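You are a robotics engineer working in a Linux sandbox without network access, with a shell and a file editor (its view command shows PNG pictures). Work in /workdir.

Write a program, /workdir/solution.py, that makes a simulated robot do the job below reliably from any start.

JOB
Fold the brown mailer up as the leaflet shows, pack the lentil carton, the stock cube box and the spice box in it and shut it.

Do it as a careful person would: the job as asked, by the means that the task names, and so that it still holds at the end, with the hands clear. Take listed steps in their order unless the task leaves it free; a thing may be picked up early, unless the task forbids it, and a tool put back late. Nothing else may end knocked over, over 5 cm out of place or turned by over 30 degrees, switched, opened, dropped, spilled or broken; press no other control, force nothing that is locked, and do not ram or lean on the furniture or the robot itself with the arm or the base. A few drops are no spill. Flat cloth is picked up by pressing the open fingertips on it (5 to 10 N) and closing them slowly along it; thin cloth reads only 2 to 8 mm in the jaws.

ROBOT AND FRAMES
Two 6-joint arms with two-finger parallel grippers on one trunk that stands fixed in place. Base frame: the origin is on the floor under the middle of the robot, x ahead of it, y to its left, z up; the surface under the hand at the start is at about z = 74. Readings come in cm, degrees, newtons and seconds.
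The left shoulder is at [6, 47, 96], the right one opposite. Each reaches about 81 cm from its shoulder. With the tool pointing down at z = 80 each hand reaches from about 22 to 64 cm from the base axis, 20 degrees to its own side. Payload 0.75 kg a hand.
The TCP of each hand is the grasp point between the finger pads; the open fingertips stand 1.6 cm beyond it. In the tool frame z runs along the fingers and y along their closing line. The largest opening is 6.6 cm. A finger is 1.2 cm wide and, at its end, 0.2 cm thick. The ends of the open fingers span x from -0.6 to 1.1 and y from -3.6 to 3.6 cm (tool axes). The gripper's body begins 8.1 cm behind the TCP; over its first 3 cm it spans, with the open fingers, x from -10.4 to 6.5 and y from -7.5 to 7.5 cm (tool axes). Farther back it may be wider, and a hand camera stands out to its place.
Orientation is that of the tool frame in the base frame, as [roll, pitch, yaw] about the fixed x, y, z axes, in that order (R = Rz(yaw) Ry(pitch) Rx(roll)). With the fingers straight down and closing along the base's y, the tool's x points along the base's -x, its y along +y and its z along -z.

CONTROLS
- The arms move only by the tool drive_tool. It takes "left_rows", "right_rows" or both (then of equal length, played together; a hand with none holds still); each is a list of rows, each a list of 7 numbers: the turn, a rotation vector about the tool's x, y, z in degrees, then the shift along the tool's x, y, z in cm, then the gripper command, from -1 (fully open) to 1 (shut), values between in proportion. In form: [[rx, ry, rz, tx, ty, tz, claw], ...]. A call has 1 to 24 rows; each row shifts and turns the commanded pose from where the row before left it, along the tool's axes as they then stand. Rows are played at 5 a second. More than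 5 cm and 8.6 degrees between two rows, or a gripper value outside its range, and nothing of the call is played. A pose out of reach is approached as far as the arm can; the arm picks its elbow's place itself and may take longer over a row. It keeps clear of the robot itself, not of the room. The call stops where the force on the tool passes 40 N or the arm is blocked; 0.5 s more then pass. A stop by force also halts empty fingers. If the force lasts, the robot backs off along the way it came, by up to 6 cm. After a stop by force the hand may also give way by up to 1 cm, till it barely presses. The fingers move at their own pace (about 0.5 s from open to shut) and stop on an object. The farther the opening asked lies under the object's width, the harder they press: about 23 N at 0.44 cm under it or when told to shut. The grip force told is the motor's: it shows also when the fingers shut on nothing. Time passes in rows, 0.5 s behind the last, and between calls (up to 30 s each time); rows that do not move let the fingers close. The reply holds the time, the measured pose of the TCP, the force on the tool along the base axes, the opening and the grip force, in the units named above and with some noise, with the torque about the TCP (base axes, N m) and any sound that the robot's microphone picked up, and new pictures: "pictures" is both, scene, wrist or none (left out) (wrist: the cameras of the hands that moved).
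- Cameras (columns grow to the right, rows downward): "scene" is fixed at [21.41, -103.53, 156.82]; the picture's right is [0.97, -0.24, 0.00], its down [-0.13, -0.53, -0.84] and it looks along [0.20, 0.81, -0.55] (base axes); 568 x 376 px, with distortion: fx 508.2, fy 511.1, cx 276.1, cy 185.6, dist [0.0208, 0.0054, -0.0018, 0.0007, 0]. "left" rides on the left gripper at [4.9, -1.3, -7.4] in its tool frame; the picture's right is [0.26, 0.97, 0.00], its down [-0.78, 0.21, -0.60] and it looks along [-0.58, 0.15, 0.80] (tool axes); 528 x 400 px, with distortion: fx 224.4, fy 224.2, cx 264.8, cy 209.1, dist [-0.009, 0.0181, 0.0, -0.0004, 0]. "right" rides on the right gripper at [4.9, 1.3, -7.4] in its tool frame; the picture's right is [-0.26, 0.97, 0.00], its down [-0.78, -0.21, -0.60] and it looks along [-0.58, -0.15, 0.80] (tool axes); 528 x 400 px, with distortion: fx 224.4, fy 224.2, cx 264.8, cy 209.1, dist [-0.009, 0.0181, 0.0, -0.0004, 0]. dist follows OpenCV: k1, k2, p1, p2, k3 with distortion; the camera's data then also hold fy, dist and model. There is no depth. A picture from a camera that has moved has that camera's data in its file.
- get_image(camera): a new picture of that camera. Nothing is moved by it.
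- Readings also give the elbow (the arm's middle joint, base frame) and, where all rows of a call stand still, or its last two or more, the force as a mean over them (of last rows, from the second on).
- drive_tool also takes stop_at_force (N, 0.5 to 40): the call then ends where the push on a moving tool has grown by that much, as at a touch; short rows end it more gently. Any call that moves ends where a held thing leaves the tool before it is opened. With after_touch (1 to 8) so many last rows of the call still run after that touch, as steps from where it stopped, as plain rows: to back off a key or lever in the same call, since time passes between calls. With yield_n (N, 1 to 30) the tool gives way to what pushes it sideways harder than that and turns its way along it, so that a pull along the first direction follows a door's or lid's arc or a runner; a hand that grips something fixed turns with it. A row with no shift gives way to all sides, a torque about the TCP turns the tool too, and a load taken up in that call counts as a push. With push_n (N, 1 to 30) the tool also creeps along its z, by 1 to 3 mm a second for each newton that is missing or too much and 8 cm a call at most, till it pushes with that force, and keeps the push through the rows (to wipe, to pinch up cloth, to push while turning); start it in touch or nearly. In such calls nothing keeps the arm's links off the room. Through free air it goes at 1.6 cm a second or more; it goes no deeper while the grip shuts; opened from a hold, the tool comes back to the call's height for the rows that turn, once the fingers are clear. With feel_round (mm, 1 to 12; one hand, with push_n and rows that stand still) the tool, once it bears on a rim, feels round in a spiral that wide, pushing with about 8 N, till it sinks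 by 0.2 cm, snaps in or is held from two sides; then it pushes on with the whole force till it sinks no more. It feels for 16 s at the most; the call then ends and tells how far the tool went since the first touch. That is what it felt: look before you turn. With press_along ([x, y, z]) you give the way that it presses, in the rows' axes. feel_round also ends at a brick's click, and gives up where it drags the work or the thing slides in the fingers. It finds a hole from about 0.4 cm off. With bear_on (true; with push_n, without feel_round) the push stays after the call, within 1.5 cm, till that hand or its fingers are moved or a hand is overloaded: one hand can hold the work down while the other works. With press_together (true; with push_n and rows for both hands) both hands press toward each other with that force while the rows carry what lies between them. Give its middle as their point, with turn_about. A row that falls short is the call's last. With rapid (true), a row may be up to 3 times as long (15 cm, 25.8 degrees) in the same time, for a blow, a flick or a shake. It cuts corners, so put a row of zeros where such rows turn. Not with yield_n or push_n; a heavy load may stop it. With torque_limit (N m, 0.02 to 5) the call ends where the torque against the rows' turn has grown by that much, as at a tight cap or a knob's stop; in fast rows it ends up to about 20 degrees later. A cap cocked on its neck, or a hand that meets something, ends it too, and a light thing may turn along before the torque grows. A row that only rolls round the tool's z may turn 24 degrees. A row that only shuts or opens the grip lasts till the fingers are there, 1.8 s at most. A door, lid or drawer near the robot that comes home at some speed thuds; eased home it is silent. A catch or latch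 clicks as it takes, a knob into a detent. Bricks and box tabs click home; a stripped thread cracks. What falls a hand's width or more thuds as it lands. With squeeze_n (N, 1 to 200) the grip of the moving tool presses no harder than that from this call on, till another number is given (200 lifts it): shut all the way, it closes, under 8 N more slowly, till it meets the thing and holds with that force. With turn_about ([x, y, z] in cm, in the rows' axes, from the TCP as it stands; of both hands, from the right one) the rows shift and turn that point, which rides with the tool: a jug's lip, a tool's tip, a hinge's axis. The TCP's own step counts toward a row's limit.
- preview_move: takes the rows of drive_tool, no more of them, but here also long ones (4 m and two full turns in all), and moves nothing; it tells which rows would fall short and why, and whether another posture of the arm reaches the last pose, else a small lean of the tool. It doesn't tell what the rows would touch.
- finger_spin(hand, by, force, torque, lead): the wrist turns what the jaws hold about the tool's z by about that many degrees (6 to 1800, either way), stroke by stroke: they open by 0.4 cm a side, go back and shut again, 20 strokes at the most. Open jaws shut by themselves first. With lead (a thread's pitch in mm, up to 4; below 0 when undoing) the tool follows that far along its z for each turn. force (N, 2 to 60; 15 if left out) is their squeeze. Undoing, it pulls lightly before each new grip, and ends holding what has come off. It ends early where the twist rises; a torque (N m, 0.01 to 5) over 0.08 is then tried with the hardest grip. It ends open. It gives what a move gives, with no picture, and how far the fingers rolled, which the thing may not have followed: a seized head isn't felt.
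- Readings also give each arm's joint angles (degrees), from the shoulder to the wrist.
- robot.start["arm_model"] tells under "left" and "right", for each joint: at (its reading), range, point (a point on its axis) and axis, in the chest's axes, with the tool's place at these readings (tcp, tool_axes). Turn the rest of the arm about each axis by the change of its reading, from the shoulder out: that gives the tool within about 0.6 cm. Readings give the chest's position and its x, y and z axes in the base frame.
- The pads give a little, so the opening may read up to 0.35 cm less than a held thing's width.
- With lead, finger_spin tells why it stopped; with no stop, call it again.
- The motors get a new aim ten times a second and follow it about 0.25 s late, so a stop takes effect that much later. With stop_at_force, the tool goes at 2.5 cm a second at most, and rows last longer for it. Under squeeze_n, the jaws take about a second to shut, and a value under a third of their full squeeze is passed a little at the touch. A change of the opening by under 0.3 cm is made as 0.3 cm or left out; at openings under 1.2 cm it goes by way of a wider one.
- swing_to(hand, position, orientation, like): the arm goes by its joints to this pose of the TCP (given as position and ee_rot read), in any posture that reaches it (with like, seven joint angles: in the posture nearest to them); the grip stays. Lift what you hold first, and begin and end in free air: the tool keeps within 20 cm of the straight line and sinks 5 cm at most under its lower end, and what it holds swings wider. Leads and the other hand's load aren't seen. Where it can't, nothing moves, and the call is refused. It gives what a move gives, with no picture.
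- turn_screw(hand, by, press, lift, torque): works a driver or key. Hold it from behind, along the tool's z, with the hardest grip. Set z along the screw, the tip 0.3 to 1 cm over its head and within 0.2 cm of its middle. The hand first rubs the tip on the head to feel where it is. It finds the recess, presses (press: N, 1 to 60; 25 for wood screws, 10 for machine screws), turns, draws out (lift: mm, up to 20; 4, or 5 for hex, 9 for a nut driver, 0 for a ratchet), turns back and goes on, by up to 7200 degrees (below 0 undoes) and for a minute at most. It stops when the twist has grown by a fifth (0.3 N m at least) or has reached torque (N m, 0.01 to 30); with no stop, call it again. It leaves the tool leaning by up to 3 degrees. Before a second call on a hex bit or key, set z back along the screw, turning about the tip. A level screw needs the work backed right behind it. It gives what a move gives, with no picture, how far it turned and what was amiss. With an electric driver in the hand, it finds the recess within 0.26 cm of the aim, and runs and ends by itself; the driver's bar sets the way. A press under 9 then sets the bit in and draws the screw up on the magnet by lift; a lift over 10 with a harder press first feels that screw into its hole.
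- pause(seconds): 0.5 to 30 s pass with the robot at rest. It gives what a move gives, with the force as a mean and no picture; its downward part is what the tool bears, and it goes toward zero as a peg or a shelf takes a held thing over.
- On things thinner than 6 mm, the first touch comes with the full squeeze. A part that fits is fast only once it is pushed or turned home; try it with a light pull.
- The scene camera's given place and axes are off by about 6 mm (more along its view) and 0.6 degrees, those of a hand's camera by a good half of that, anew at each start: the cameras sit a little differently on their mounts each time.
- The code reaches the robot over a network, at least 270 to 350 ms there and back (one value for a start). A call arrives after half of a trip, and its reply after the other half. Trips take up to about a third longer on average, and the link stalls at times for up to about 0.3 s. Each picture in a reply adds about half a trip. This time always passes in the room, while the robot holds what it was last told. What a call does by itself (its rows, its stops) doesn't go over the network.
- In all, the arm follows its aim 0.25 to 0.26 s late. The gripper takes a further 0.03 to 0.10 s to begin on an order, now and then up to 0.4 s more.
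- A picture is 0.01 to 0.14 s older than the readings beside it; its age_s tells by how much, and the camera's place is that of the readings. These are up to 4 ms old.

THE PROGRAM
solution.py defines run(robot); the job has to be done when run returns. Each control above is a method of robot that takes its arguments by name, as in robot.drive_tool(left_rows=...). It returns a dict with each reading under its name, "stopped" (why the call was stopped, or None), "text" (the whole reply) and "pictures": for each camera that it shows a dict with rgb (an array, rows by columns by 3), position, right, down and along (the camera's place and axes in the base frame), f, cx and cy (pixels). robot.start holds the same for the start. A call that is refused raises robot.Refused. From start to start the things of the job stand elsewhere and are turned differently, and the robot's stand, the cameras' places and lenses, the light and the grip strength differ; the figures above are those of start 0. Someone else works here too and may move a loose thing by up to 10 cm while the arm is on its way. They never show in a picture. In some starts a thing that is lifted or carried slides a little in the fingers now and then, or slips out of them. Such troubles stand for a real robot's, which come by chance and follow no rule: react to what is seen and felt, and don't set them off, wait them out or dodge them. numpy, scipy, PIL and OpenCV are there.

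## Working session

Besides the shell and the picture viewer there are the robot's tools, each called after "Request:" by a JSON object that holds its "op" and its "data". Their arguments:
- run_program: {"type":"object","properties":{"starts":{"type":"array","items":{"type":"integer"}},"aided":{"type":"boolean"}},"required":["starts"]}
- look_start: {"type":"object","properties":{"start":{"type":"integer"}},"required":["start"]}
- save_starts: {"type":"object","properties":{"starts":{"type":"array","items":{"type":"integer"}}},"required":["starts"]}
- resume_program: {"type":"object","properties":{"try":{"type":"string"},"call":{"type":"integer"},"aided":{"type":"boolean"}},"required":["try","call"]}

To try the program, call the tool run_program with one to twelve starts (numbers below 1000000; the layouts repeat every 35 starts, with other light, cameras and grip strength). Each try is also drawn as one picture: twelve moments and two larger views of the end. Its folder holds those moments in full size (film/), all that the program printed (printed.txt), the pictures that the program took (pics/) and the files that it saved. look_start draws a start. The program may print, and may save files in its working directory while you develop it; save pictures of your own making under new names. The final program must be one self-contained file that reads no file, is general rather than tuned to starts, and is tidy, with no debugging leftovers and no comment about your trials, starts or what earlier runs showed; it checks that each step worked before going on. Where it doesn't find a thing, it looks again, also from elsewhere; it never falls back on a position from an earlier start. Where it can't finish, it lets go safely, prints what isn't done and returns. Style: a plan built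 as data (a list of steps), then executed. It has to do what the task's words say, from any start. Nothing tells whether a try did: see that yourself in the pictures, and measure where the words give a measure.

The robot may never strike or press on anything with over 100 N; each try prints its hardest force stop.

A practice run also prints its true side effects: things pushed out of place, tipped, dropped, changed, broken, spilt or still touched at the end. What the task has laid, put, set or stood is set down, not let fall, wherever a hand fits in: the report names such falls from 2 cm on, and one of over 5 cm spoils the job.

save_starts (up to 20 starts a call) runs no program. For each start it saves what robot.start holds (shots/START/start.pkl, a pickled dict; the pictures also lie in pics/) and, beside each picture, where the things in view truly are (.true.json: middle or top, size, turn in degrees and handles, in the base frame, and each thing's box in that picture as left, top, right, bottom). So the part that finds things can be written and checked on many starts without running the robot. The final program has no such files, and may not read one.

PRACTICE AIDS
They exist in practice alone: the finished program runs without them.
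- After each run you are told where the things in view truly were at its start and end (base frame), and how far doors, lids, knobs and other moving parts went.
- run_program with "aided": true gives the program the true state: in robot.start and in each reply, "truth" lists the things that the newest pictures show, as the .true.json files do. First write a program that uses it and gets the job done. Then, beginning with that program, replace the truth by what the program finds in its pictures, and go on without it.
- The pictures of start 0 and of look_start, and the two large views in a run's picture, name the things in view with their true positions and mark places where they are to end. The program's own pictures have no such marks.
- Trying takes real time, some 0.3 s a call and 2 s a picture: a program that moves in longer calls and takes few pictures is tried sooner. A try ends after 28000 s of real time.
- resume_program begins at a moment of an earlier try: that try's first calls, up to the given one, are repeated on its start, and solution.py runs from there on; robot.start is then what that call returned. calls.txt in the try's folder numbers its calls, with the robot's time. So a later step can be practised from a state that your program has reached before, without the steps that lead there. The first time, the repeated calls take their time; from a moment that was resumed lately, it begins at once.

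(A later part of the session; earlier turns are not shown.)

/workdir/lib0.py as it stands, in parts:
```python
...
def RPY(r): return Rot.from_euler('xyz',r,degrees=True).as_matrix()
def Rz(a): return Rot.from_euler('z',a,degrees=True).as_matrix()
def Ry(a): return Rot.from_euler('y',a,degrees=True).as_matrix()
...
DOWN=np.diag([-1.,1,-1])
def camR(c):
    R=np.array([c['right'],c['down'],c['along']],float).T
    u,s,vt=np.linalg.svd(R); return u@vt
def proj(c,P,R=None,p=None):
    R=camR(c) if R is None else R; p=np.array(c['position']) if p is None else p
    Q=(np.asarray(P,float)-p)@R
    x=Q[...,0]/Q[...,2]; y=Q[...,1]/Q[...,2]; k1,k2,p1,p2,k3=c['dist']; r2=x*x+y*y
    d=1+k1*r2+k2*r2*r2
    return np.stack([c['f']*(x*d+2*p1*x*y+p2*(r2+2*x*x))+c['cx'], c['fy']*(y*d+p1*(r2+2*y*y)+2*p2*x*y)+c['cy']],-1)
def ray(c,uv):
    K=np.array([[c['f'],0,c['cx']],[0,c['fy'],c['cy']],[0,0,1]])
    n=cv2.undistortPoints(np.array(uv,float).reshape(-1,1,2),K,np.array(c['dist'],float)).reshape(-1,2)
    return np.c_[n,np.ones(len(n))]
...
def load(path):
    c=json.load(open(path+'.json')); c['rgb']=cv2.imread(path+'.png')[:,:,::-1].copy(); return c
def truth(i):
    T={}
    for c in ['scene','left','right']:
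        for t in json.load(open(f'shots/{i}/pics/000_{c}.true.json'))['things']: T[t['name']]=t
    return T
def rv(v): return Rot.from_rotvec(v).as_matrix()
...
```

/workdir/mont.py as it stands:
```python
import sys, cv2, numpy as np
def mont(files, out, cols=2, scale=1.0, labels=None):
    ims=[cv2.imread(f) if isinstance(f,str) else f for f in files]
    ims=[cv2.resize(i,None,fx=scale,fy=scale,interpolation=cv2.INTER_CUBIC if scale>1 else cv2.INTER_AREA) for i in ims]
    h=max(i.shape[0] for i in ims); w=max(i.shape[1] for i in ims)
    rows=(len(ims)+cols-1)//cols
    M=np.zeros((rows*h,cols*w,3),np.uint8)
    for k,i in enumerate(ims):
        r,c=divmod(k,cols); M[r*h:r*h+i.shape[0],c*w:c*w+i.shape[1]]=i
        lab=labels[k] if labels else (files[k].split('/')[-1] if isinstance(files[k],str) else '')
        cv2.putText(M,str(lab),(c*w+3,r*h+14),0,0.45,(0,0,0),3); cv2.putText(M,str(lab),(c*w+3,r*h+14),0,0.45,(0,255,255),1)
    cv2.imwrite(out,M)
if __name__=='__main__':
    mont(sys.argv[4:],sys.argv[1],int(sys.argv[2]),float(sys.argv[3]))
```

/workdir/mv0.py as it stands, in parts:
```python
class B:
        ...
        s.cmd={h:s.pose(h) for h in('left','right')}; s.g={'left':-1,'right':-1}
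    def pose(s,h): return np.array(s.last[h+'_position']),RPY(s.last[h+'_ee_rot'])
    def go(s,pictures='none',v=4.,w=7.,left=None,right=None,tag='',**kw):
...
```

Request:
{"op": "run_program", "data": {"starts": [0]}}

```text
start 0: the program ran to its end; ended at 66 s after 32 calls; force stops 0; side effects: none; picture: runs/005_start0/film.png
truly, at the start (base frame, cm): brown mailer middle [33.6, -3.4, 74.1], turned -93.0 degrees; lentil carton middle [42.2, 25.1, 74.9], turned -101.0 degrees; brown mailer inside top [34.0, -3.4, 74.3], turned -93.0 degrees; stock cube box middle [47.4, 14.7, 74.9], turned -113.0 degrees; spice box middle [50.0, -24.7, 74.9], turned -76.0 degrees; brown mailer right outer wall middle [33.0, -16.1, 74.1], turned to -0.0 degrees (shut 90.0, open 0.0); brown mailer right wall top middle [32.8, -19.4, 74.1], turned to 0.0 degrees (shut 90.0, open 0.0); brown mailer right back ear middle [41.7, -15.9, 74.1], turned to 0.0 degrees (shut 90.0, open 0.0); brown mailer back wall middle [42.4, -3.8, 74.1], turned to -0.0 degrees (shut 90.0, open 0.0); brown mailer right front ear middle [24.4, -15.0, 74.1], turned to -0.0 degrees (shut 90.0, open 0.0); brown mailer front wall middle [24.9, -2.9, 74.1], turned to 0.0 degrees (shut 90.0, open 0.0); brown mailer right inner wall middle [32.7, -22.5, 74.1], turned to 0.0 degrees (shut 90.0, open 0.0); brown mailer left wall top middle [34.4, 12.6, 74.1], turned to 0.0 degrees (shut 90.0, open 0.0); brown mailer left outer wall middle [34.3, 9.3, 74.1], turned to -0.0 degrees (shut 90.0, open 0.0); brown mailer left inner wall middle [34.6, 15.8, 74.1], turned to 0.0 degrees (shut 90.0, open 0.0); brown mailer right lid wing middle [50.6, -15.1, 74.1], turned to 0.0 degrees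 (shut 90.0, open 0.0)
truly, at the end (base frame, cm): brown mailer middle [33.6, -3.4, 74.1], turned -93.0 degrees; lentil carton middle [42.2, 25.1, 74.9], turned -101.0 degrees; brown mailer inside top [34.0, -3.4, 74.3], turned -93.0 degrees; stock cube box middle [47.4, 14.7, 74.9], turned -113.0 degrees; spice box middle [50.0, -24.7, 74.9], turned -76.0 degrees; brown mailer left front ear middle [25.6, 9.1, 74.1], turned to -0.0 degrees (shut 90.0, open 0.0); brown mailer left outer wall middle [34.3, 9.3, 74.1], turned to -0.0 degrees (shut 90.0, open 0.0); brown mailer left wall top middle [34.4, 12.6, 74.1], turned to 0.0 degrees (shut 90.0, open 0.0); brown mailer left inner wall middle [34.6, 15.8, 74.1], turned to 0.0 degrees (shut 90.0, open 0.0); brown mailer front wall middle [24.9, -2.9, 74.1], turned to 0.0 degrees (shut 90.0, open 0.0); brown mailer left back ear middle [42.9, 8.3, 74.1], turned to 0.0 degrees (shut 90.0, open 0.0); brown mailer back wall middle [42.4, -3.8, 74.1], turned to -0.0 degrees (shut 90.0, open 0.0); brown mailer left lid wing middle [51.7, 6.5, 74.1], turned to 0.0 degrees (shut 90.0, open 0.0); brown mailer right front ear middle [24.4, -15.0, 74.1], turned to -0.0 degrees (shut 90.0, open 0.0); brown mailer right outer wall middle [33.0, -16.1, 74.1], turned to -0.0 degrees (shut 90.0, open 0.0); brown mailer right inner wall middle [32.7, -22.5, 74.1], turned to 0.0 degrees (shut 90.0, open 0.0)
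truly, parts that move: brown mailer right outer wall turns from 90 (shut) to 0 (open) degrees: -0 at the start, -0 to -0 on the way, -0 at the end; brown mailer right wall top turns from 90 (shut) to 0 (open) degrees: 0 at the start, 0 to 0 on the way, 0 at the end; brown mailer right back ear turns from 90 (shut) to 0 (open) degrees: 0 at the start, 0 to 0 on the way, 0 at the end; brown mailer back wall turns from 90 (shut) to 0 (open) degrees: -0 at the start, -0 to -0 on the way, -0 at the end; brown mailer right front ear turns from 90 (shut) to 0 (open) degrees: -0 at the start, -0 to -0 on the way, -0 at the end; brown mailer front wall turns from 90 (shut) to 0 (open) degrees: 0 at the start, 0 to 0 on the way, 0 at the end; brown mailer right inner wall turns from 90 (shut) to 0 (open) degrees: 0 at the start, 0 to 0 on the way, 0 at the end; brown mailer left wall top turns from 90 (shut) to 0 (open) degrees: 0 at the start, 0 to 0 on the way, 0 at the end
.55  12.7
6  r cmd [ 30.  -21.8 100. ] err [-0.03 -0.12 -0.28] [-0.2  0.2  0. ] F [0.5, 0.8, -2.2] w 6.55  13.7
7  r cmd [ 30.  -21.7 100. ] err [-0.06 -0.21 -0.26] [-0.2  0.2  0. ] F [-2.2, -2.1, -3.3] w 6.55  14.8
8  r cmd [ 30.  -21.6 100. ] err [-0.1  -0.21 -0.15] [-0.1  0.1  0. ] F [-2.3, -3.5, -3.1] w 6.55  15.9
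9  r cmd [ 30.  -21.5 100. ] err [-0.13 -0.23 -0.11] [-0.1  0.1  0. ] F [-3.3, -3.2, -3.6] w 6.55  17.0
10  r cmd [ 30.  -21.4 100. ] err [-0.15 -0.27 -0.04] [-0. -0.  0.] F [-2.9, -3.8, -3.5] w 6.55  18.1
11  r cmd [ 30.  -21.5 100. ] err [-0.13 -0.13  0.01] [-0. -0.  0.] F [-2.2, -2.7, -2.4] w 6.55  19.2
12  r cmd [ 30.  -21.6 100. ] err [-0.13 -0.02  0.03] [-0. -0.  0.] F [-0.6, -1.1, -1.5] w 6.55  20.3
13  r cmd [ 30.  -21.7 100. ] err [-0.13  0.08  0.04] [-0. -0.  0.] F [0.1, 0.5, 0.1] w 6.55  21.4
14  r cmd [ 28. -12.  95.] err [ 0.06 -0.41  0.16] [ 0.   0.  -0.3] F [-3.7, -4.4, -0.1] w 6.55  24.1
15  r cmd [ 30. -18.  84.] err [0.29 0.11 0.8 ] [ 0.8 -0.5  0.1] F [0.8, 1.6, 3.4] w 6.55  27.0
16  r cmd [ 40. -16.  84.] err [-0.28  0.16  0.29] [ 0.2 -0.1  0.1] F [-4.9, -3.7, 0.5] w 6.55  29.0
17  r cmd [ 30. -10.  84.] err [ 0.25  0.08 -0.16] [-0.7  0.4 -0.1] F [5.1, 6.8, -3.1] w 6.55  31.5
18  r cmd [ 45. -10.  84.] err [-0.1   0.05  0.54] [0.2 0.  0.4] F [-9.2, -7.2, 0.2] w 6.55  34.6
19  r cmd [ 30. -20.  84.] err [-0.11  0.12 -0.29] [-0.2  0.1 -0.2] F [6.1, 4.8, -4.1] w 6.55  37.1
20  r cmd [28. -8. 82.] err [-0.31 -0.17  0.21] [ 0.1 -0.1  0.1] F [-4.7, -5.8, 0.8] w 6.55  39.3
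21  r cmd [ 30. -12.  84.] err [-0.04  0.26 -0.31] [-0.1  0.5  0.2] F [5.4, 3.9, -4.4] w 6.55  42.4
22  r cmd [ 30. -25. 100.] err [-0.03  0.02 -0.44] [ 0.1  0.7 -0.2] F [1.3, 0.2, -3.5] w 6.55  44.7
23  l cmd [28.  8. 95.] err [-0.19  0.22  0.3 ] [ 0.1 -0.1 -0.1] F [-1.9, 2.8, -0.5] w 6.59  47.5
24  l cmd [30. 14. 84.] err [ 0.   -0.21  0.56] [-0.7 -0.5  0.3] F [0.6, -1.4, 2.7] w 6.59  50.3
25  l cmd [40. 12. 84.] err [-0.18  0.21 -0.09] [-0.   0.1 -0.2] F [-6.6, 5.8, 0.9] w 6.59  52.4
26  l cmd [30.  6. 84.] err [ 0.11  0.11 -0.45] [ 0.7  0.6 -0.3] F [5.4, -7.7, -2.8] w 6.59  55.0
27  l cmd [45.  6. 84.] err [0.12 0.2  0.18] [-0.1  0.  -0. ] F [-10.0, 9.9, -0.6] w 6.59  58.0
28  l cmd [30. 16. 84.] err [ 0.38 -0.24 -0.7 ] [0.4 0.3 0.2] F [7.0, -6.9, -4.0] w 6.59  60.5
29  l cmd [28.  4. 82.] err [-0.07 -0.01  0.44] [-0.   0.  -0.1] F [-5.3, 8.0, 0.8] w 6.59  62.8
30  l cmd [30.  8. 84.] err [-0.12 -0.24 -0.25] [ 0.5  0.6 -0.2] F [5.5, -5.2, -3.5] w 6.59  65.9
```

```bash
cd /workdir; ls runs/005_start0; head -14 runs/005_start0/printed.txt | cut -c1-250; python3 - <<'E'
import pickle,cv2
from mont import mont
L=pickle.load(open('runs/005_start0/log.pkl','rb'))
ims=[];lab=[]
for i,l in enumerate(L):
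    if i in (1,3,5,15,16,17,18,19,20,21,22,25):
        h='right' if 'right' in l['pictures'] else 'left'
        ims.append(l['pictures'][h]['rgb'][:,:,::-1]); lab.append(f'{i}{h}')
mont(ims,'v/a.png',3,1.0,labels=lab)
E
```

```text
calls.txt
film
film.png
log.pkl
pics
printed.txt
solution.py
every row is in reach
0  l cmd [ 30.  22. 100.] err [ 0.28  0.06 -0.15] [ 0.   0.2 -0. ] F [5.6, -6.6, 1.5] w 6.59  2.3
0  r cmd [ 30. -22. 100.] err [-0.01  0.16 -0.28] [-0.2  0.3  0.1] F [5.8, 6.6, 2.2] w 6.59  2.3
1  l cmd [ 30.  22. 100.] err [ 0.25  0.09 -0.14] [ 0.1  0.3 -0. ] F [2.7, -1.8, -1.5] w 5.0  4.5
1  r cmd [ 30. -22. 100.] err [-0.01  0.16 -0.29] [-0.1  0.2  0.1] F [4.6, 5.6, 1.0] w 5.0  4.5
2  l cmd [ 30.  22. 100.] err [ 0.21  0.09 -0.13] [-0.1  0.4  0. ] F [3.1, -4.8, 0.5] w 3.29  6.5
2  r cmd [ 30. -22. 100.] err [-0.04  0.12 -0.29] [-0.1  0.2  0.2] F [0.9, 1.2, -0.8] w 3.29  6.5
3  l cmd [ 30.  22. 100.] err [ 0.27  0.13 -0.13] [-0.   0.2  0. ] F [3.9, -3.4, 0.9] w 1.7  8.6
3  r cmd [ 30. -22. 100.] err [-0.01  0.08 -0.3 ] [-0.   0.4  0.3] F [4.2, 4.7, 2.4] w 1.7  8.6
4  l cmd [ 30.  22. 100.] err [ 0.24  0.16 -0.13] [ 0.1  0.3 -0. ] F [2.2, -2.7, -0.7] w 0.0  10.7
4  r cmd [ 30. -22. 100.] err [ 0.04  0.02 -0.29] [-0.1  0.2  0.3] F [3.8, 3.3, 0.2] w 0.0  10.7
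5  r cmd [ 30.  -21.9 100. ] err [ 0.04 -0.1  -0.28] [-0.1  0.2  0. ] F [2.0, 1.6, -0.8] w 6.55  12.7
6  r cmd [ 30.  -21.8 100. ] err [-0.03 -0.12 -0.28] [-0.2  0.2  0. ] F [0.5, 0.8, -2.2] w 6.55  13.7
7  r cmd [ 30.  -21.7 100. ] err [-0.06 -0.21 -0.26] [-0.2  0.2  0. ] F [-2.2, -2.1, -3.3] w 6.55  14.8
```

View /workdir/v/a.png

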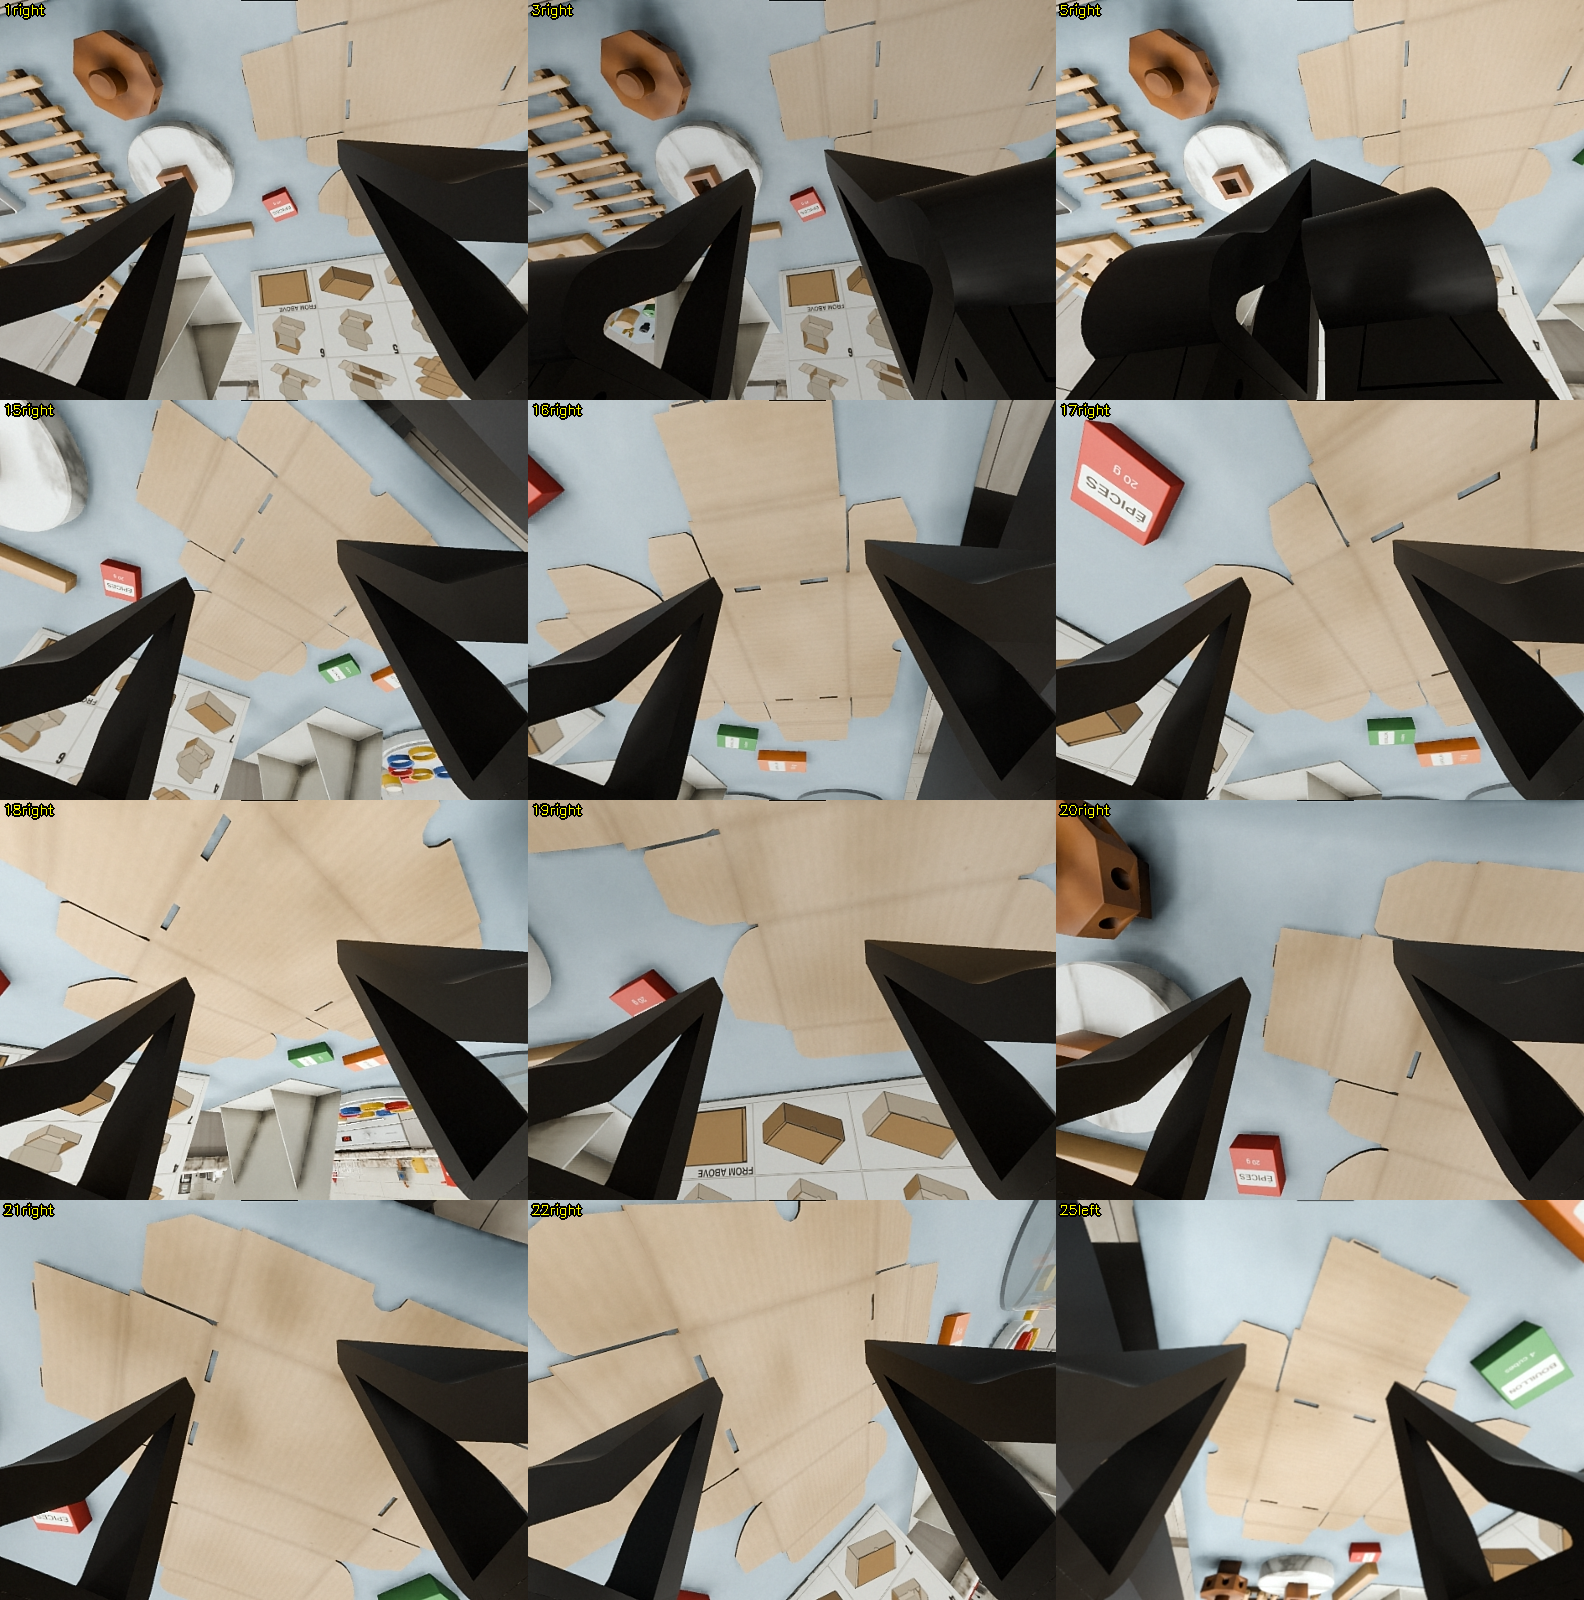

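```bash
cd /workdir; cat > outline.py <<'E'
from lib0 import *
from scipy.optimize import least_squares
from scipy.ndimage import map_coordinates, gaussian_filter
def chan(rgb):
    f=rgb.astype(np.float32); s=f.sum(2)+30
    return (f[...,0]-f[...,2])/s*3, f.mean(2)
S=20
xs=np.arange(30,-14,-1/S); ys=np.arange(24,-24,-1/S)
X,Y=np.meshgrid(xs,ys,indexing='ij'); G=np.stack([X,Y,0*X+0.3],-1)
def rect(c,Rm,pm,x=np.zeros(6),G=G):
    R=rv(x[:3])@camR(c); p=np.array(c['position'])+x[3:]
    W=G@Rm.T+pm
    uv=proj(c,W,R,p).astype(np.float32); z=((W-p)@R)[...,2]
    n=((W-p)@R); ok=(z>1)&(np.hypot(n[...,0],n[...,1])<1.8*z)
    uv[~ok]=-100
    return uv,z
if __name__=='__main__':
    acc=0;w=0
    for i in range(35):
        c=load(f'shots/{i}/pics/000_scene'); m=truth(i)['brown mailer']
        uv,z=rect(c,Rz(m['yaw']+90),np.r_[m['centre'][:2],74.0])
        ch,br=chan(c['rgb'])
        a=cv2.remap(ch,uv[...,0],uv[...,1],cv2.INTER_LINEAR); b=cv2.remap(br,uv[...,0],uv[...,1],cv2.INTER_LINEAR)
        ok=(b>100); lo,hi=np.percentile(a[ok],[15,80]); a=np.clip((a-lo)/(hi-lo),0,1)
        acc=acc+a*ok; w=w+ok
    T=acc/np.maximum(w,1); np.save('T0.npy',T); cv2.imwrite('v/a.png',T*255)
E
python3 outline.py; cat > outline2.py <<'E'
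from outline import *
L=pickle.load(open('runs/005_start0/log.pkl','rb'))
m=truth(0)['brown mailer']; Rm=Rz(m['yaw']+90); pm=np.r_[m['centre'][:2],74.0]
views=[(i,h,l['pictures'][h]) for i,l in enumerate(L) for h in ('left','right') if h in l['pictures'] and i not in (2,3,4,5)]
T=(np.load('T0.npy')>0.5).astype(np.float32); T=((T+T[:,::-1])/2)
xs_={}
for it,sig in enumerate([20,8,3,2,1.5]):
    Ts=gaussian_filter(T,sig); acc=0;w=0;rgb=0
    for i,h,c in views:
        ch,br=chan(c['rgb']); okim=cv2.erode((br>95).astype(np.uint8),np.ones((7,7)))>0
        okim[:3]=0
        lo,hi=np.percentile(ch[okim],[10,85]); a=np.clip((ch-lo)/(hi-lo)*1.6-0.3,0,1)
        vv,uu=np.nonzero(okim); k=np.random.RandomState(0).permutation(len(vv))[:40000]; vv,uu=vv[k],uu[k]
        d=ray(c,np.c_[uu,vv]); val=a[vv,uu]
        def res(x):
            R=rv(x[:3])@camR(c); p=np.array(c['position'])+x[3:]; D=d@R.T
            P=p+D*((74.3-p[2])/np.minimum(D[:,2],-1e-3))[:,None]; Q=(P-pm)@Rm
            return map_coordinates(Ts,[(30-Q[:,0])*S,(24-Q[:,1])*S],order=1,mode='constant')-val, Q
        x0=xs_.get((i,h),np.zeros(6)); Q=res(x0)[1]
        gm=gaussian_filter(T,sig*1.5+4); g=map_coordinates(gm,[(30-Q[:,0])*S,(24-Q[:,1])*S],order=1); keep=(g>0.03)&(g<0.97)
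        d=d[keep];val=val[keep]
        r=least_squares(lambda x:np.r_[res(x)[0],x[:3]*5,x[3:]*0.3],x0,x_scale=[.01]*3+[.2]*3,loss='soft_l1',f_scale=0.3,diff_step=None,max_nfev=25)
        x=xs_[i,h]=r.x
        uv,z=rect(c,Rm,pm,x)
        ok=cv2.remap(okim.astype(np.float32),uv[...,0],uv[...,1],cv2.INTER_LINEAR)>0.99
        ww=ok/np.maximum(z,5)**4*(np.array(c['position'])[2]-74)/np.maximum(z,5)
        acc=acc+ww*cv2.remap(a,uv[...,0],uv[...,1],cv2.INTER_LINEAR); w=w+ww
        rgb=rgb+ww[...,None]*cv2.remap(c['rgb'],uv[...,0],uv[...,1],cv2.INTER_CUBIC)
        if it==4:
            l=L[i]; p=np.array(l[h+'_position']); cp=np.array(c['position']); tip=cp+x[3:]+rv(x[:3])@(p-cp)
            print(i,h,'rot',np.degrees(x[:3]).round(1),'cam',x[3:].round(2),'tcp',(tip-p).round(2),'q',l[h+'_joint angles'])
    if it>=1:
        sym=(acc+acc[:,::-1])/np.maximum(w+w[:,::-1],1e-12); T=np.where(w+w[:,::-1]>0,sym,T)
        T=np.clip((T-0.5)*3+0.5,0,1).astype(np.float32)
np.save('T1.npy',T); im=(rgb/np.maximum(w,1e-12)[...,None])[:,:,::-1]; np.save('rgb1.npy',im)
cv2.imwrite('v/a.png',np.hstack([im,np.repeat(T[...,None],3,2)*255]))
E
time python3 outline2.py
```

```text
0 left rot [-0.5 -0.7  1.4] cam [ 0.01 -0.03 -0.  ] tcp [0.07 0.03 0.05] q [52.0, 16.6, 0.0, 73.0, 0.1, 91.4, 51.7]
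0 right rot [-2.  -2.4  0.9] cam [ 0.32  0.17 -0.3 ] tcp [ 0.65 -0.01 -0.04] q [53.0, 21.7, 0.0, 74.8, 0.1, 84.4, 52.8]
1 left rot [-0.4 -0.7  1.4] cam [ 0.04 -0.01 -0.02] tcp [0.1  0.06 0.03] q [45.7, -0.8, 0.0, 102.8, 0.2, 78.2, 45.6]
1 right rot [-2.3 -2.4  1.2] cam [ 0.31  0.07 -0.32] tcp [ 0.64 -0.11 -0.06] q [46.3, -0.6, 0.0, 102.9, 0.1, 78.2, 46.1]
15 right rot [-1.4 -2.3  1.5] cam [ 0.37  0.26 -0.11] tcp [0.61 0.18 0.01] q [57.4, 12.7, 0.0, 94.4, 0.0, 73.0, 12.7]
16 right rot [-1.3 -1.9  2.4] cam [ 0.11  0.44 -0.01] tcp [ 0.15  0.33 -0.08] q [50.1, 15.9, 0.0, 112.1, 0.1, 51.1, -40.1]
17 right rot [-1.8 -2.   2.1] cam [ 0.12  0.47 -0.13] tcp [ 0.23  0.34 -0.16] q [42.7, 29.3, 0.0, 90.7, 0.1, 59.9, -27.5]
18 right rot [-1.1 -1.9  2.5] cam [0.06 0.49 0.  ] tcp [0.04 0.62 0.1 ] q [58.1, 18.8, 0.0, 112.6, -5.7, 29.8, 12.5]
19 right rot [-2.2 -1.8  1.3] cam [ 0.3   0.31 -0.27] tcp [ 0.55  0.15 -0.07] q [43.5, 43.8, 0.0, 63.8, 0.2, 72.3, 43.0]
20 right rot [-1.1 -0.8  2.2] cam [ 0.47 -0.2  -0.38] tcp [ 0.63 -0.3  -0.34] q [43.3, 28.6, 0.0, 97.5, 9.8, 77.5, 19.4]
21 right rot [-1.6 -2.2  2.1] cam [ 0.13  0.31 -0.3 ] tcp [ 0.44  0.19 -0.19] q [57.7, 37.2, 0.0, 82.3, 7.1, 73.9, 24.8]
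22 right rot [-1.6 -1.   3. ] cam [-0.41  0.36 -0.3 ] tcp [-0.5   0.42 -0.33] q [42.9, 17.5, 0.0, 125.0, 75.1, 29.5, -22.6]
24 left rot [-0.2 -0.7  1.3] cam [-0.1  -0.2   0.02] tcp [ 0.05 -0.13  0.09] q [60.7, 19.0, 0.0, 84.9, -0.1, 76.2, 15.6]
25 left rot [-0.  -1.   1.1] cam [-0.16 -0.22  0.01] tcp [ 0.06 -0.19  0.04] q [54.2, 20.8, 0.0, 104.6, -0.1, 53.8, -35.5]
26 left rot [ 0.1 -1.1  1.3] cam [-0.17 -0.24 -0.01] tcp [ 0.06 -0.16  0.04] q [45.8, 34.2, 0.0, 82.8, 0.1, 63.1, -24.5]
27 left rot [-0.5 -0.4  0.9] cam [-0.32 -0.25  0.08] tcp [-0.21 -0.2   0.16] q [61.0, 23.8, 0.0, 104.7, -6.4, 33.0, 15.4]
28 left rot [-0.7 -0.4  1.4] cam [ 0.08 -0.05  0.01] tcp [ 0.11 -0.03  0.03] q [46.2, 51.3, 0.0, 50.3, 0.1, 78.5, 46.1]
29 left rot [ 0.2 -0.5  1.2] cam [ 0.05  0.02 -0.14] tcp [ 0.11  0.08 -0.12] q [46.6, 34.3, 0.0, 88.2, 11.1, 80.8, 22.8]
30 left rot [ 0.1 -1.   1.2] cam [-0.22 -0.14 -0.19] tcp [-0.06 -0.07 -0.13] q [59.9, 43.9, 0.0, 69.2, 7.5, 80.1, 27.6]
31 left rot [0.9 0.2 1.1] cam [-0.14  0.02 -0.06] tcp [-0.09  0.21 -0.13] q [47.7, 20.9, 0.0, 118.4, 70.8, 27.6, -13.5][ WARN:0@3.561] global loadsave.cpp:1063 imwrite_ Unsupported depth image for selected encoder is fallbacked to CV_8U.
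[ WARN:0@24.880] global loadsave.cpp:1063 imwrite_ Unsupported depth image for selected encoder is fallbacked to CV_8U.

real	0m25.078s
user	0m40.823s
sys	0m0.582s
```

View /workdir/v/a.png

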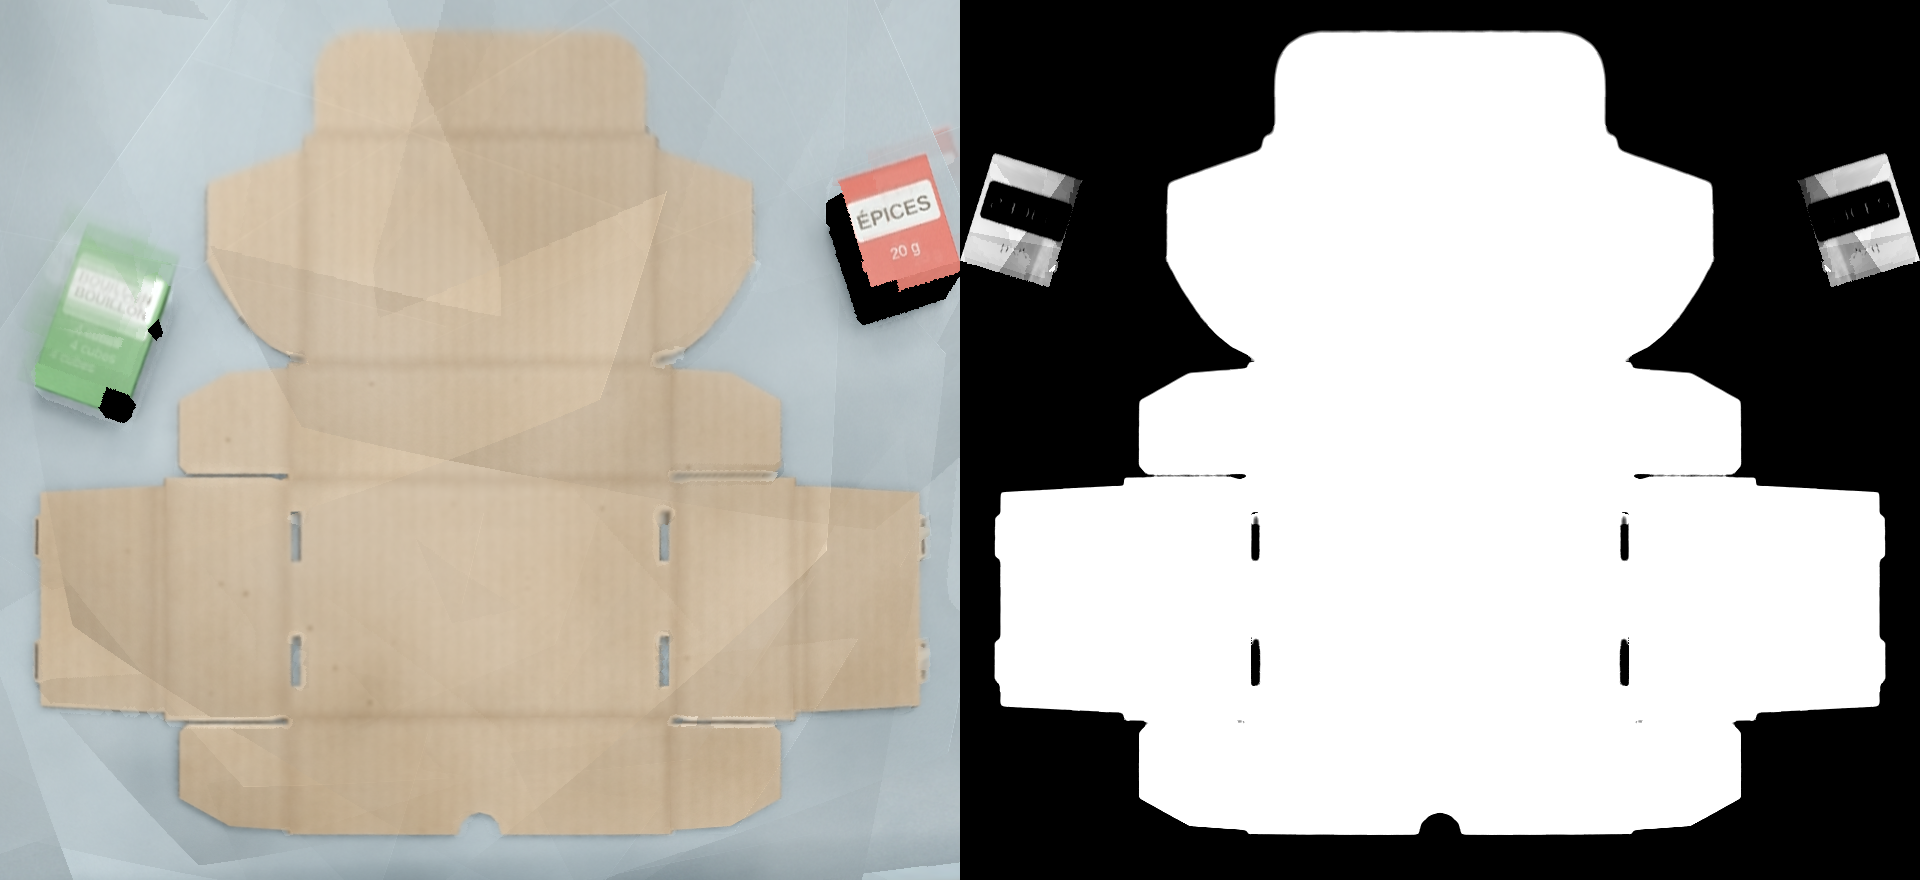

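```bash
cd /workdir; python3 - <<'E'
from lib0 import *
from mont import mont
T=np.load('T1.npy'); U=cv2.resize(T,None,fx=4,fy=4,interpolation=cv2.INTER_LINEAR)
cs,h=cv2.findContours((U>0.5).astype(np.uint8),cv2.RETR_LIST,cv2.CHAIN_APPROX_NONE)
for c in sorted(cs,key=lambda c:-cv2.contourArea(c))[:9]:
    a=cv2.approxPolyDP(c,4,True)[:,0]
    P=np.c_[30-((a[:,1]+.5)/4-.5)/20,24-((a[:,0]+.5)/4-.5)/20]
    if abs(P[:,1]).min()<17: print([tuple(p) for p in P[P[:,1]>-0.5].round(2).tolist()])
L=pickle.load(open('runs/005_start0/log.pkl','rb'))
ims=[]
for i in (1,2,3,4):
    im=L[i]['pictures']['right']['rgb'][100:400,:,::-1].astype(np.float32)
    im=(np.clip(im/90,0,1)**0.7*255).astype(np.uint8); im=cv2.resize(im,None,fx=1.75,fy=1.75,interpolation=cv2.INTER_CUBIC)
    ims.append(im); print(L[i]['right_width'])
mont(ims,'v/a.png',2,1,labels='1234')
c=L[1]['pictures']['right']; p=np.array(L[1]['right_position']); R=RPY(L[1]['right_ee_rot'])
print(R.T@(c['position']-p), R.T@camR(c))
E
```

```text
[(28.21, 6.99), (27.72, 7.68), (27.06, 8.08), (26.08, 8.28), (23.84, 8.28), (23.42, 8.42), (23.11, 8.83), (22.58, 9.02), (22.24, 9.73), (20.98, 13.34), (20.84, 13.56), (20.66, 13.63), (16.97, 13.69), (15.39, 12.82), (13.73, 11.62), (12.73, 10.52), (12.28, 9.64), (11.94, 9.33), (11.89, 9.54), (11.63, 9.72), (11.34, 12.62), (10.01, 14.99), (9.73, 15.07), (6.77, 15.07), (6.37, 14.74), (6.27, 14.29), (6.18, 14.34), (6.13, 15.72), (6.06, 15.81), (5.81, 15.84), (5.72, 16.02), (5.47, 21.11), (5.36, 21.96), (4.41, 22.01), (4.04, 22.27), (2.26, 22.27), (1.89, 22.01), (0.31, 21.98), (-1.78, 22.01), (-2.16, 22.28), (-3.71, 22.29), (-3.91, 22.28), (-4.34, 22.02), (-5.21, 21.97), (-5.32, 21.69), (-5.58, 16.11), (-5.68, 15.88), (-5.94, 15.81), (-6.01, 15.69), (-6.01, 14.89), (-6.08, 14.73), (-6.29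, 14.77), (-6.66, 15.07), (-9.82, 15.07), (-9.96, 14.94), (-11.27, 12.56), (-11.47, 9.83), (-11.67, 9.57), (-11.71, 1.26), (-11.63, 1.09), (-11.04, 0.87), (-10.77, 0.56), (-10.62, 0.17), (-10.62, -0.12), (28.44, 5.94)]
[]
[(-1.93, 9.18), (-2.03, 9.08), (-2.44, 9.02), (-4.17, 9.06), (-4.28, 9.37), (-4.14, 9.48), (-2.09, 9.48)]
[]
[(4.16, 9.21), (3.69, 9.03), (2.48, 9.03), (2.09, 9.08), (1.99, 9.18), (1.99, 9.34), (2.21, 9.47), (3.78, 9.46), (3.86, 9.32), (4.04, 9.32)]
[]
[(6.26, 10.74), (6.33, 9.89), (6.24, 9.72), (6.12, 9.83), (6.07, 10.11)]
6.59
5.0
3.29
1.7
[ 4.84626435  1.30271214 -7.3593181 ] [[-0.25612341 -0.77649009 -0.57572905]
 [ 0.96664358 -0.20512561 -0.15337432]
 [ 0.00099687 -0.59580754  0.80312663]]
```

View /workdir/v/a.png

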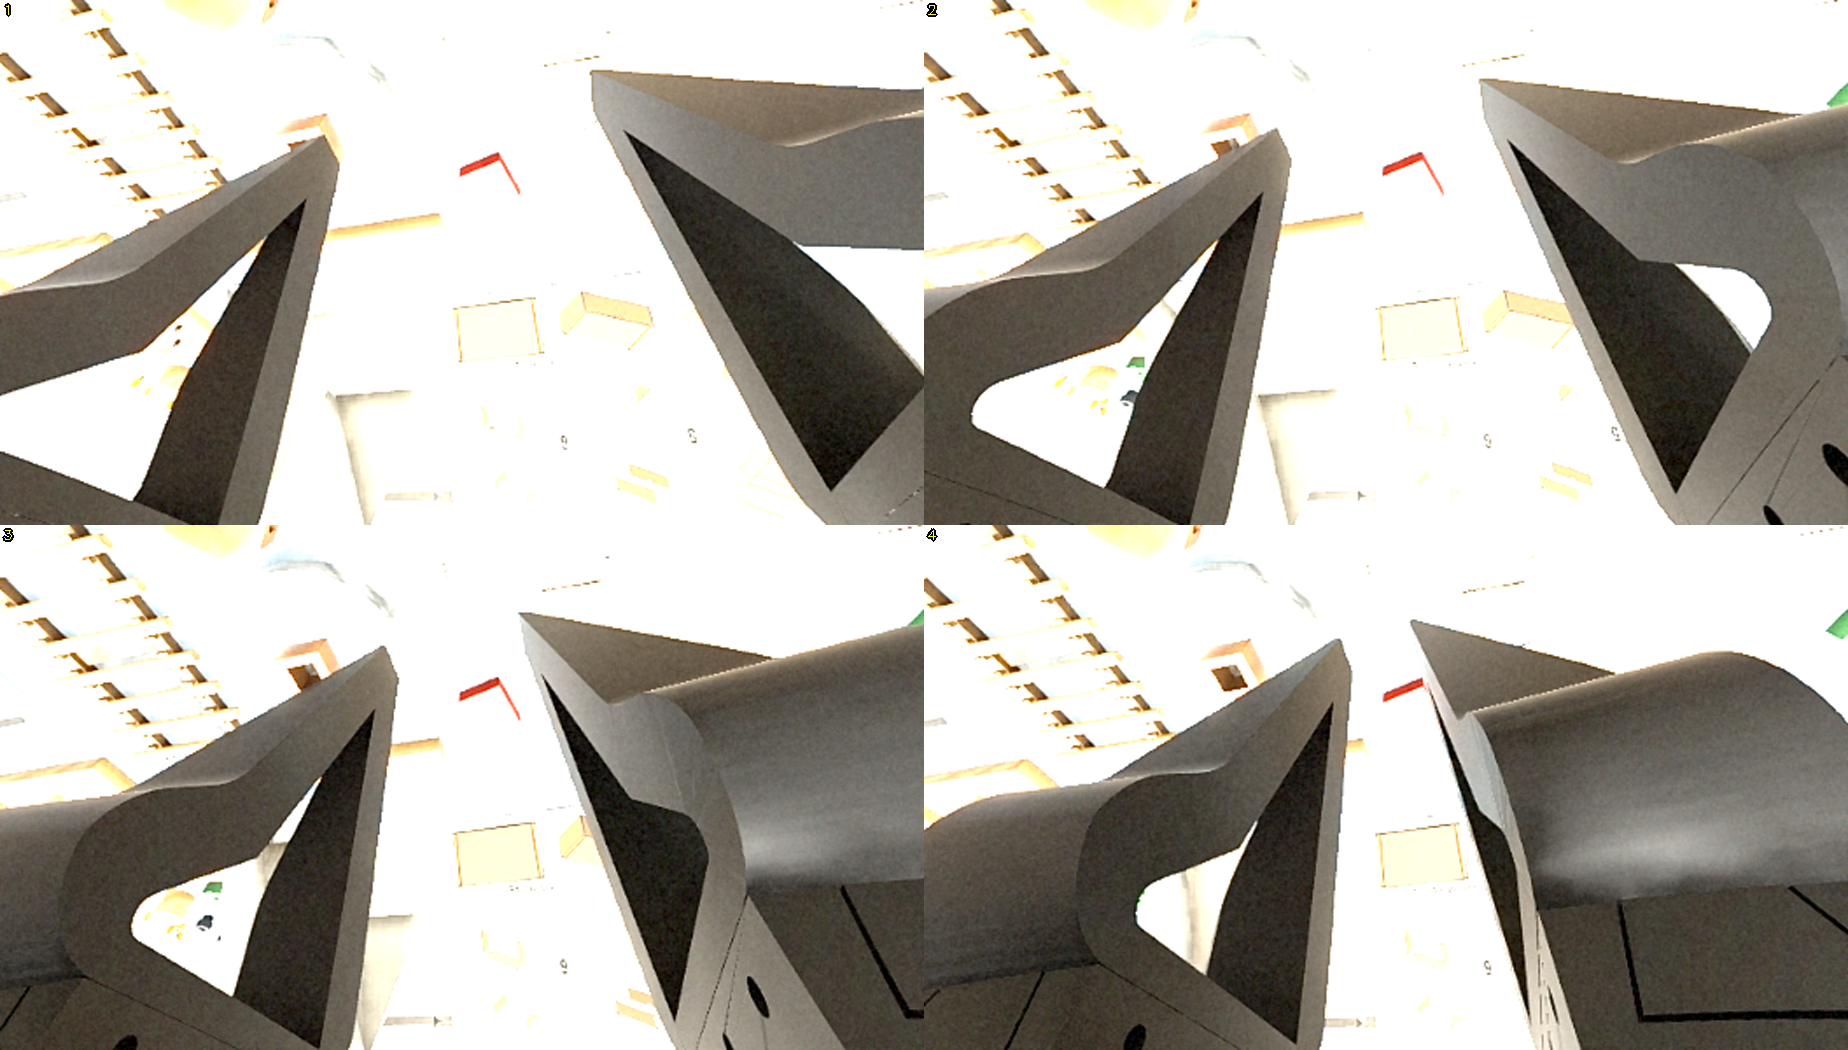

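```bash
cd /workdir; cat > exp.py <<'E'
def run(robot):
    b=B(robot)
    b.go(left=([30,22,100],DOWN,-1),right=([30,-22,100],DOWN,-1))
    RL=Rz(-90)@Ry(-50)@DOWN
    b.go(left=([32,8,92],RL,-1),right=([32,-10,92],DOWN,-1),pictures='both')
    b.go(left=([32,8,92],RL,-1),right=([32,-10,92],DOWN,1),pictures='both')
    b.go(left=([32,8,92],RL,-1),right=([32,-10,92],Rz(45)@DOWN,1),pictures='both')
    b.go(left=([32,8,92],RL,-1),right=([32,-10,92],Rz(90)@DOWN,1),pictures='both')
    b.go(left=([32,8,92],RL,-1),right=([32,-10,92],Rz(90)@DOWN,-1),pictures='both')
    b.go(left=([32,8,92],RL,-1),right=([32,-10,92],Rz(-90)@DOWN,1),pictures='both')
    pickle.dump([robot.start]+b.log,open('log.pkl','wb'))
E
cat lib0.py mv0.py exp.py > solution.py
```

```text
(no output)
```

Request:
{"op": "run_program", "data": {"starts": [0]}}

```text
start 0: the program ran to its end; ended at 26 s after 8 calls; force stops 0; side effects: none; picture: runs/006_start0/film.png
truly, at the start (base frame, cm): brown mailer middle [33.6, -3.4, 74.1], turned -93.0 degrees; lentil carton middle [42.2, 25.1, 74.9], turned -101.0 degrees; brown mailer inside top [34.0, -3.4, 74.3], turned -93.0 degrees; stock cube box middle [47.4, 14.7, 74.9], turned -113.0 degrees; spice box middle [50.0, -24.7, 74.9], turned -76.0 degrees; brown mailer right outer wall middle [33.0, -16.1, 74.1], turned to -0.0 degrees (shut 90.0, open 0.0); brown mailer right wall top middle [32.8, -19.4, 74.1], turned to 0.0 degrees (shut 90.0, open 0.0); brown mailer right back ear middle [41.7, -15.9, 74.1], turned to 0.0 degrees (shut 90.0, open 0.0); brown mailer back wall middle [42.4, -3.8, 74.1], turned to -0.0 degrees (shut 90.0, open 0.0); brown mailer right front ear middle [24.4, -15.0, 74.1], turned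 to -0.0 degrees (shut 90.0, open 0.0); brown mailer front wall middle [24.9, -2.9, 74.1], turned to 0.0 degrees (shut 90.0, open 0.0); brown mailer right inner wall middle [32.7, -22.5, 74.1], turned to 0.0 degrees (shut 90.0, open 0.0); brown mailer left wall top middle [34.4, 12.6, 74.1], turned to 0.0 degrees (shut 90.0, open 0.0); brown mailer left outer wall middle [34.3, 9.3, 74.1], turned to -0.0 degrees (shut 90.0, open 0.0); brown mailer left inner wall middle [34.6, 15.8, 74.1], turned to 0.0 degrees (shut 90.0, open 0.0); brown mailer right lid wing middle [50.6, -15.1, 74.1], turned to 0.0 degrees (shut 90.0, open 0.0)
truly, at the end (base frame, cm): brown mailer middle [33.6, -3.4, 74.1], turned -93.0 degrees; lentil carton middle [42.2, 25.1, 74.9], turned -101.0 degrees; brown mailer inside top [34.0, -3.4, 74.3], turned -93.0 degrees; stock cube box middle [47.4, 14.7, 74.9], turned -113.0 degrees; spice box middle [50.0, -24.7, 74.9], turned -76.0 degrees; brown mailer left outer wall middle [34.3, 9.3, 74.1], turned to -0.0 degrees (shut 90.0, open 0.0); brown mailer left wall top middle [34.4, 12.6, 74.1], turned to 0.0 degrees (shut 90.0, open 0.0); brown mailer left front ear middle [25.6, 9.1, 74.1], turned to -0.0 degrees (shut 90.0, open 0.0); brown mailer right outer wall middle [33.0, -16.1, 74.1], turned to -0.0 degrees (shut 90.0, open 0.0); brown mailer left inner wall middle [34.6, 15.8, 74.1], turned to 0.0 degrees (shut 90.0, open 0.0); brown mailer right front ear middle [24.4, -15.0, 74.1], turned to -0.0 degrees (shut 90.0, open 0.0); brown mailer right wall top middle [32.8, -19.4, 74.1], turned to 0.0 degrees (shut 90.0, open 0.0); brown mailer front wall middle [24.9, -2.9, 74.1], turned to 0.0 degrees (shut 90.0, open 0.0); brown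 mailer left back ear middle [42.9, 8.3, 74.1], turned to 0.0 degrees (shut 90.0, open 0.0); brown mailer right back ear middle [41.7, -15.9, 74.1], turned to 0.0 degrees (shut 90.0, open 0.0); brown mailer back wall middle [42.4, -3.8, 74.1], turned to -0.0 degrees (shut 90.0, open 0.0)
truly, parts that move: brown mailer right outer wall turns from 90 (shut) to 0 (open) degrees: -0 at the start, -0 to -0 on the way, -0 at the end; brown mailer right wall top turns from 90 (shut) to 0 (open) degrees: 0 at the start, 0 to 0 on the way, 0 at the end; brown mailer right back ear turns from 90 (shut) to 0 (open) degrees: 0 at the start, 0 to 0 on the way, 0 at the end; brown mailer back wall turns from 90 (shut) to 0 (open) degrees: -0 at the start, -0 to -0 on the way, -0 at the end; brown mailer right front ear turns from 90 (shut) to 0 (open) degrees: -0 at the start, -0 to -0 on the way, -0 at the end; brown mailer front wall turns from 90 (shut) to 0 (open) degrees: 0 at the start, 0 to 0 on the way, 0 at the end; brown mailer right inner wall turns from 90 (shut) to 0 (open) degrees: 0 at the start, 0 to 0 on the way, 0 at the end; brown mailer left wall top turns from 90 (shut) to 0 (open) degrees: 0 at the start, 0 to 0 on the way, 0 at the end
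0  l cmd [ 30.  22. 100.] err [ 0.32  0.03 -0.08] [ 0.1  0.3 -0.1] F [5.1, -6.2, 1.3] w 6.59  1.5
0  r cmd [ 30. -22. 100.] err [ 0.1   0.15 -0.24] [-0.   0.1  0.1] F [4.4, 4.8, 2.1] w 6.59  1.5
1  l cmd [32.  8. 92.] err [-0.22  0.1   0.21] [ 0.2 -0.2 -0.1] F [-5.2, 4.2, 0.6] w 6.59  5.8
1  r cmd [ 32. -10.  92.] err [-0.1  -0.38  0.23] [-0.1  0.1  0. ] F [-4.2, -6.3, -0.1] w 6.59  5.8
2  l cmd [32.  8. 92.] err [-0.18  0.06  0.24] [ 0.2 -0.2 -0.1] F [-4.1, 3.9, 1.6] w 6.59  8.2
2  r cmd [ 32. -10.  92.] err [-0.03 -0.19  0.28] [ 0.  -0.  -0.1] F [-4.5, -7.2, -1.1] w 0.0  8.2
3  l cmd [32.  8. 92.] err [-0.15  0.01  0.27] [ 0.1 -0.3  0. ] F [-3.8, 3.4, 1.3] w 6.59  11.4
3  r cmd [ 32. -10.  92.] err [-0.04 -0.11  0.29] [ 0.1 -0.1 -0.4] F [-1.7, -2.8, -0.1] w 0.0  11.4
4  l cmd [32.  8. 92.] err [-0.12 -0.02  0.3 ] [ 0.1 -0.3 -0.1] F [-2.6, 2.6, 0.4] w 6.59  14.6
4  r cmd [ 32. -10.  92.] err [-0.03 -0.07  0.28] [ 0.2 -0.1 -0.4] F [-1.1, -0.8, 1.5] w 0.0  14.6
5  l cmd [32.  8. 92.] err [-0.1  -0.03  0.31] [ 0.1 -0.3 -0.1] F [-2.8, 2.4, 1.0] w 6.59  17.0
5  r cmd [ 32. -10.  92.] err [-0.04 -0.05  0.27] [ 0.2 -0.1 -0.1] F [-0.1, -0.8, 1.0] w 6.55  17.0
6  l cmd [32.  8. 92.] err [-0.06 -0.04  0.33] [-0.  -0.3 -0.1] F [-1.3, 1.4, 0.6] w 6.59  24.9
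6  r cmd [ 32. -10.  92.] err [-0.09  0.    0.26] [ 0.1 -0.1  0.2] F [-1.2, -2.7, 0.2] w 0.0  24.9
```

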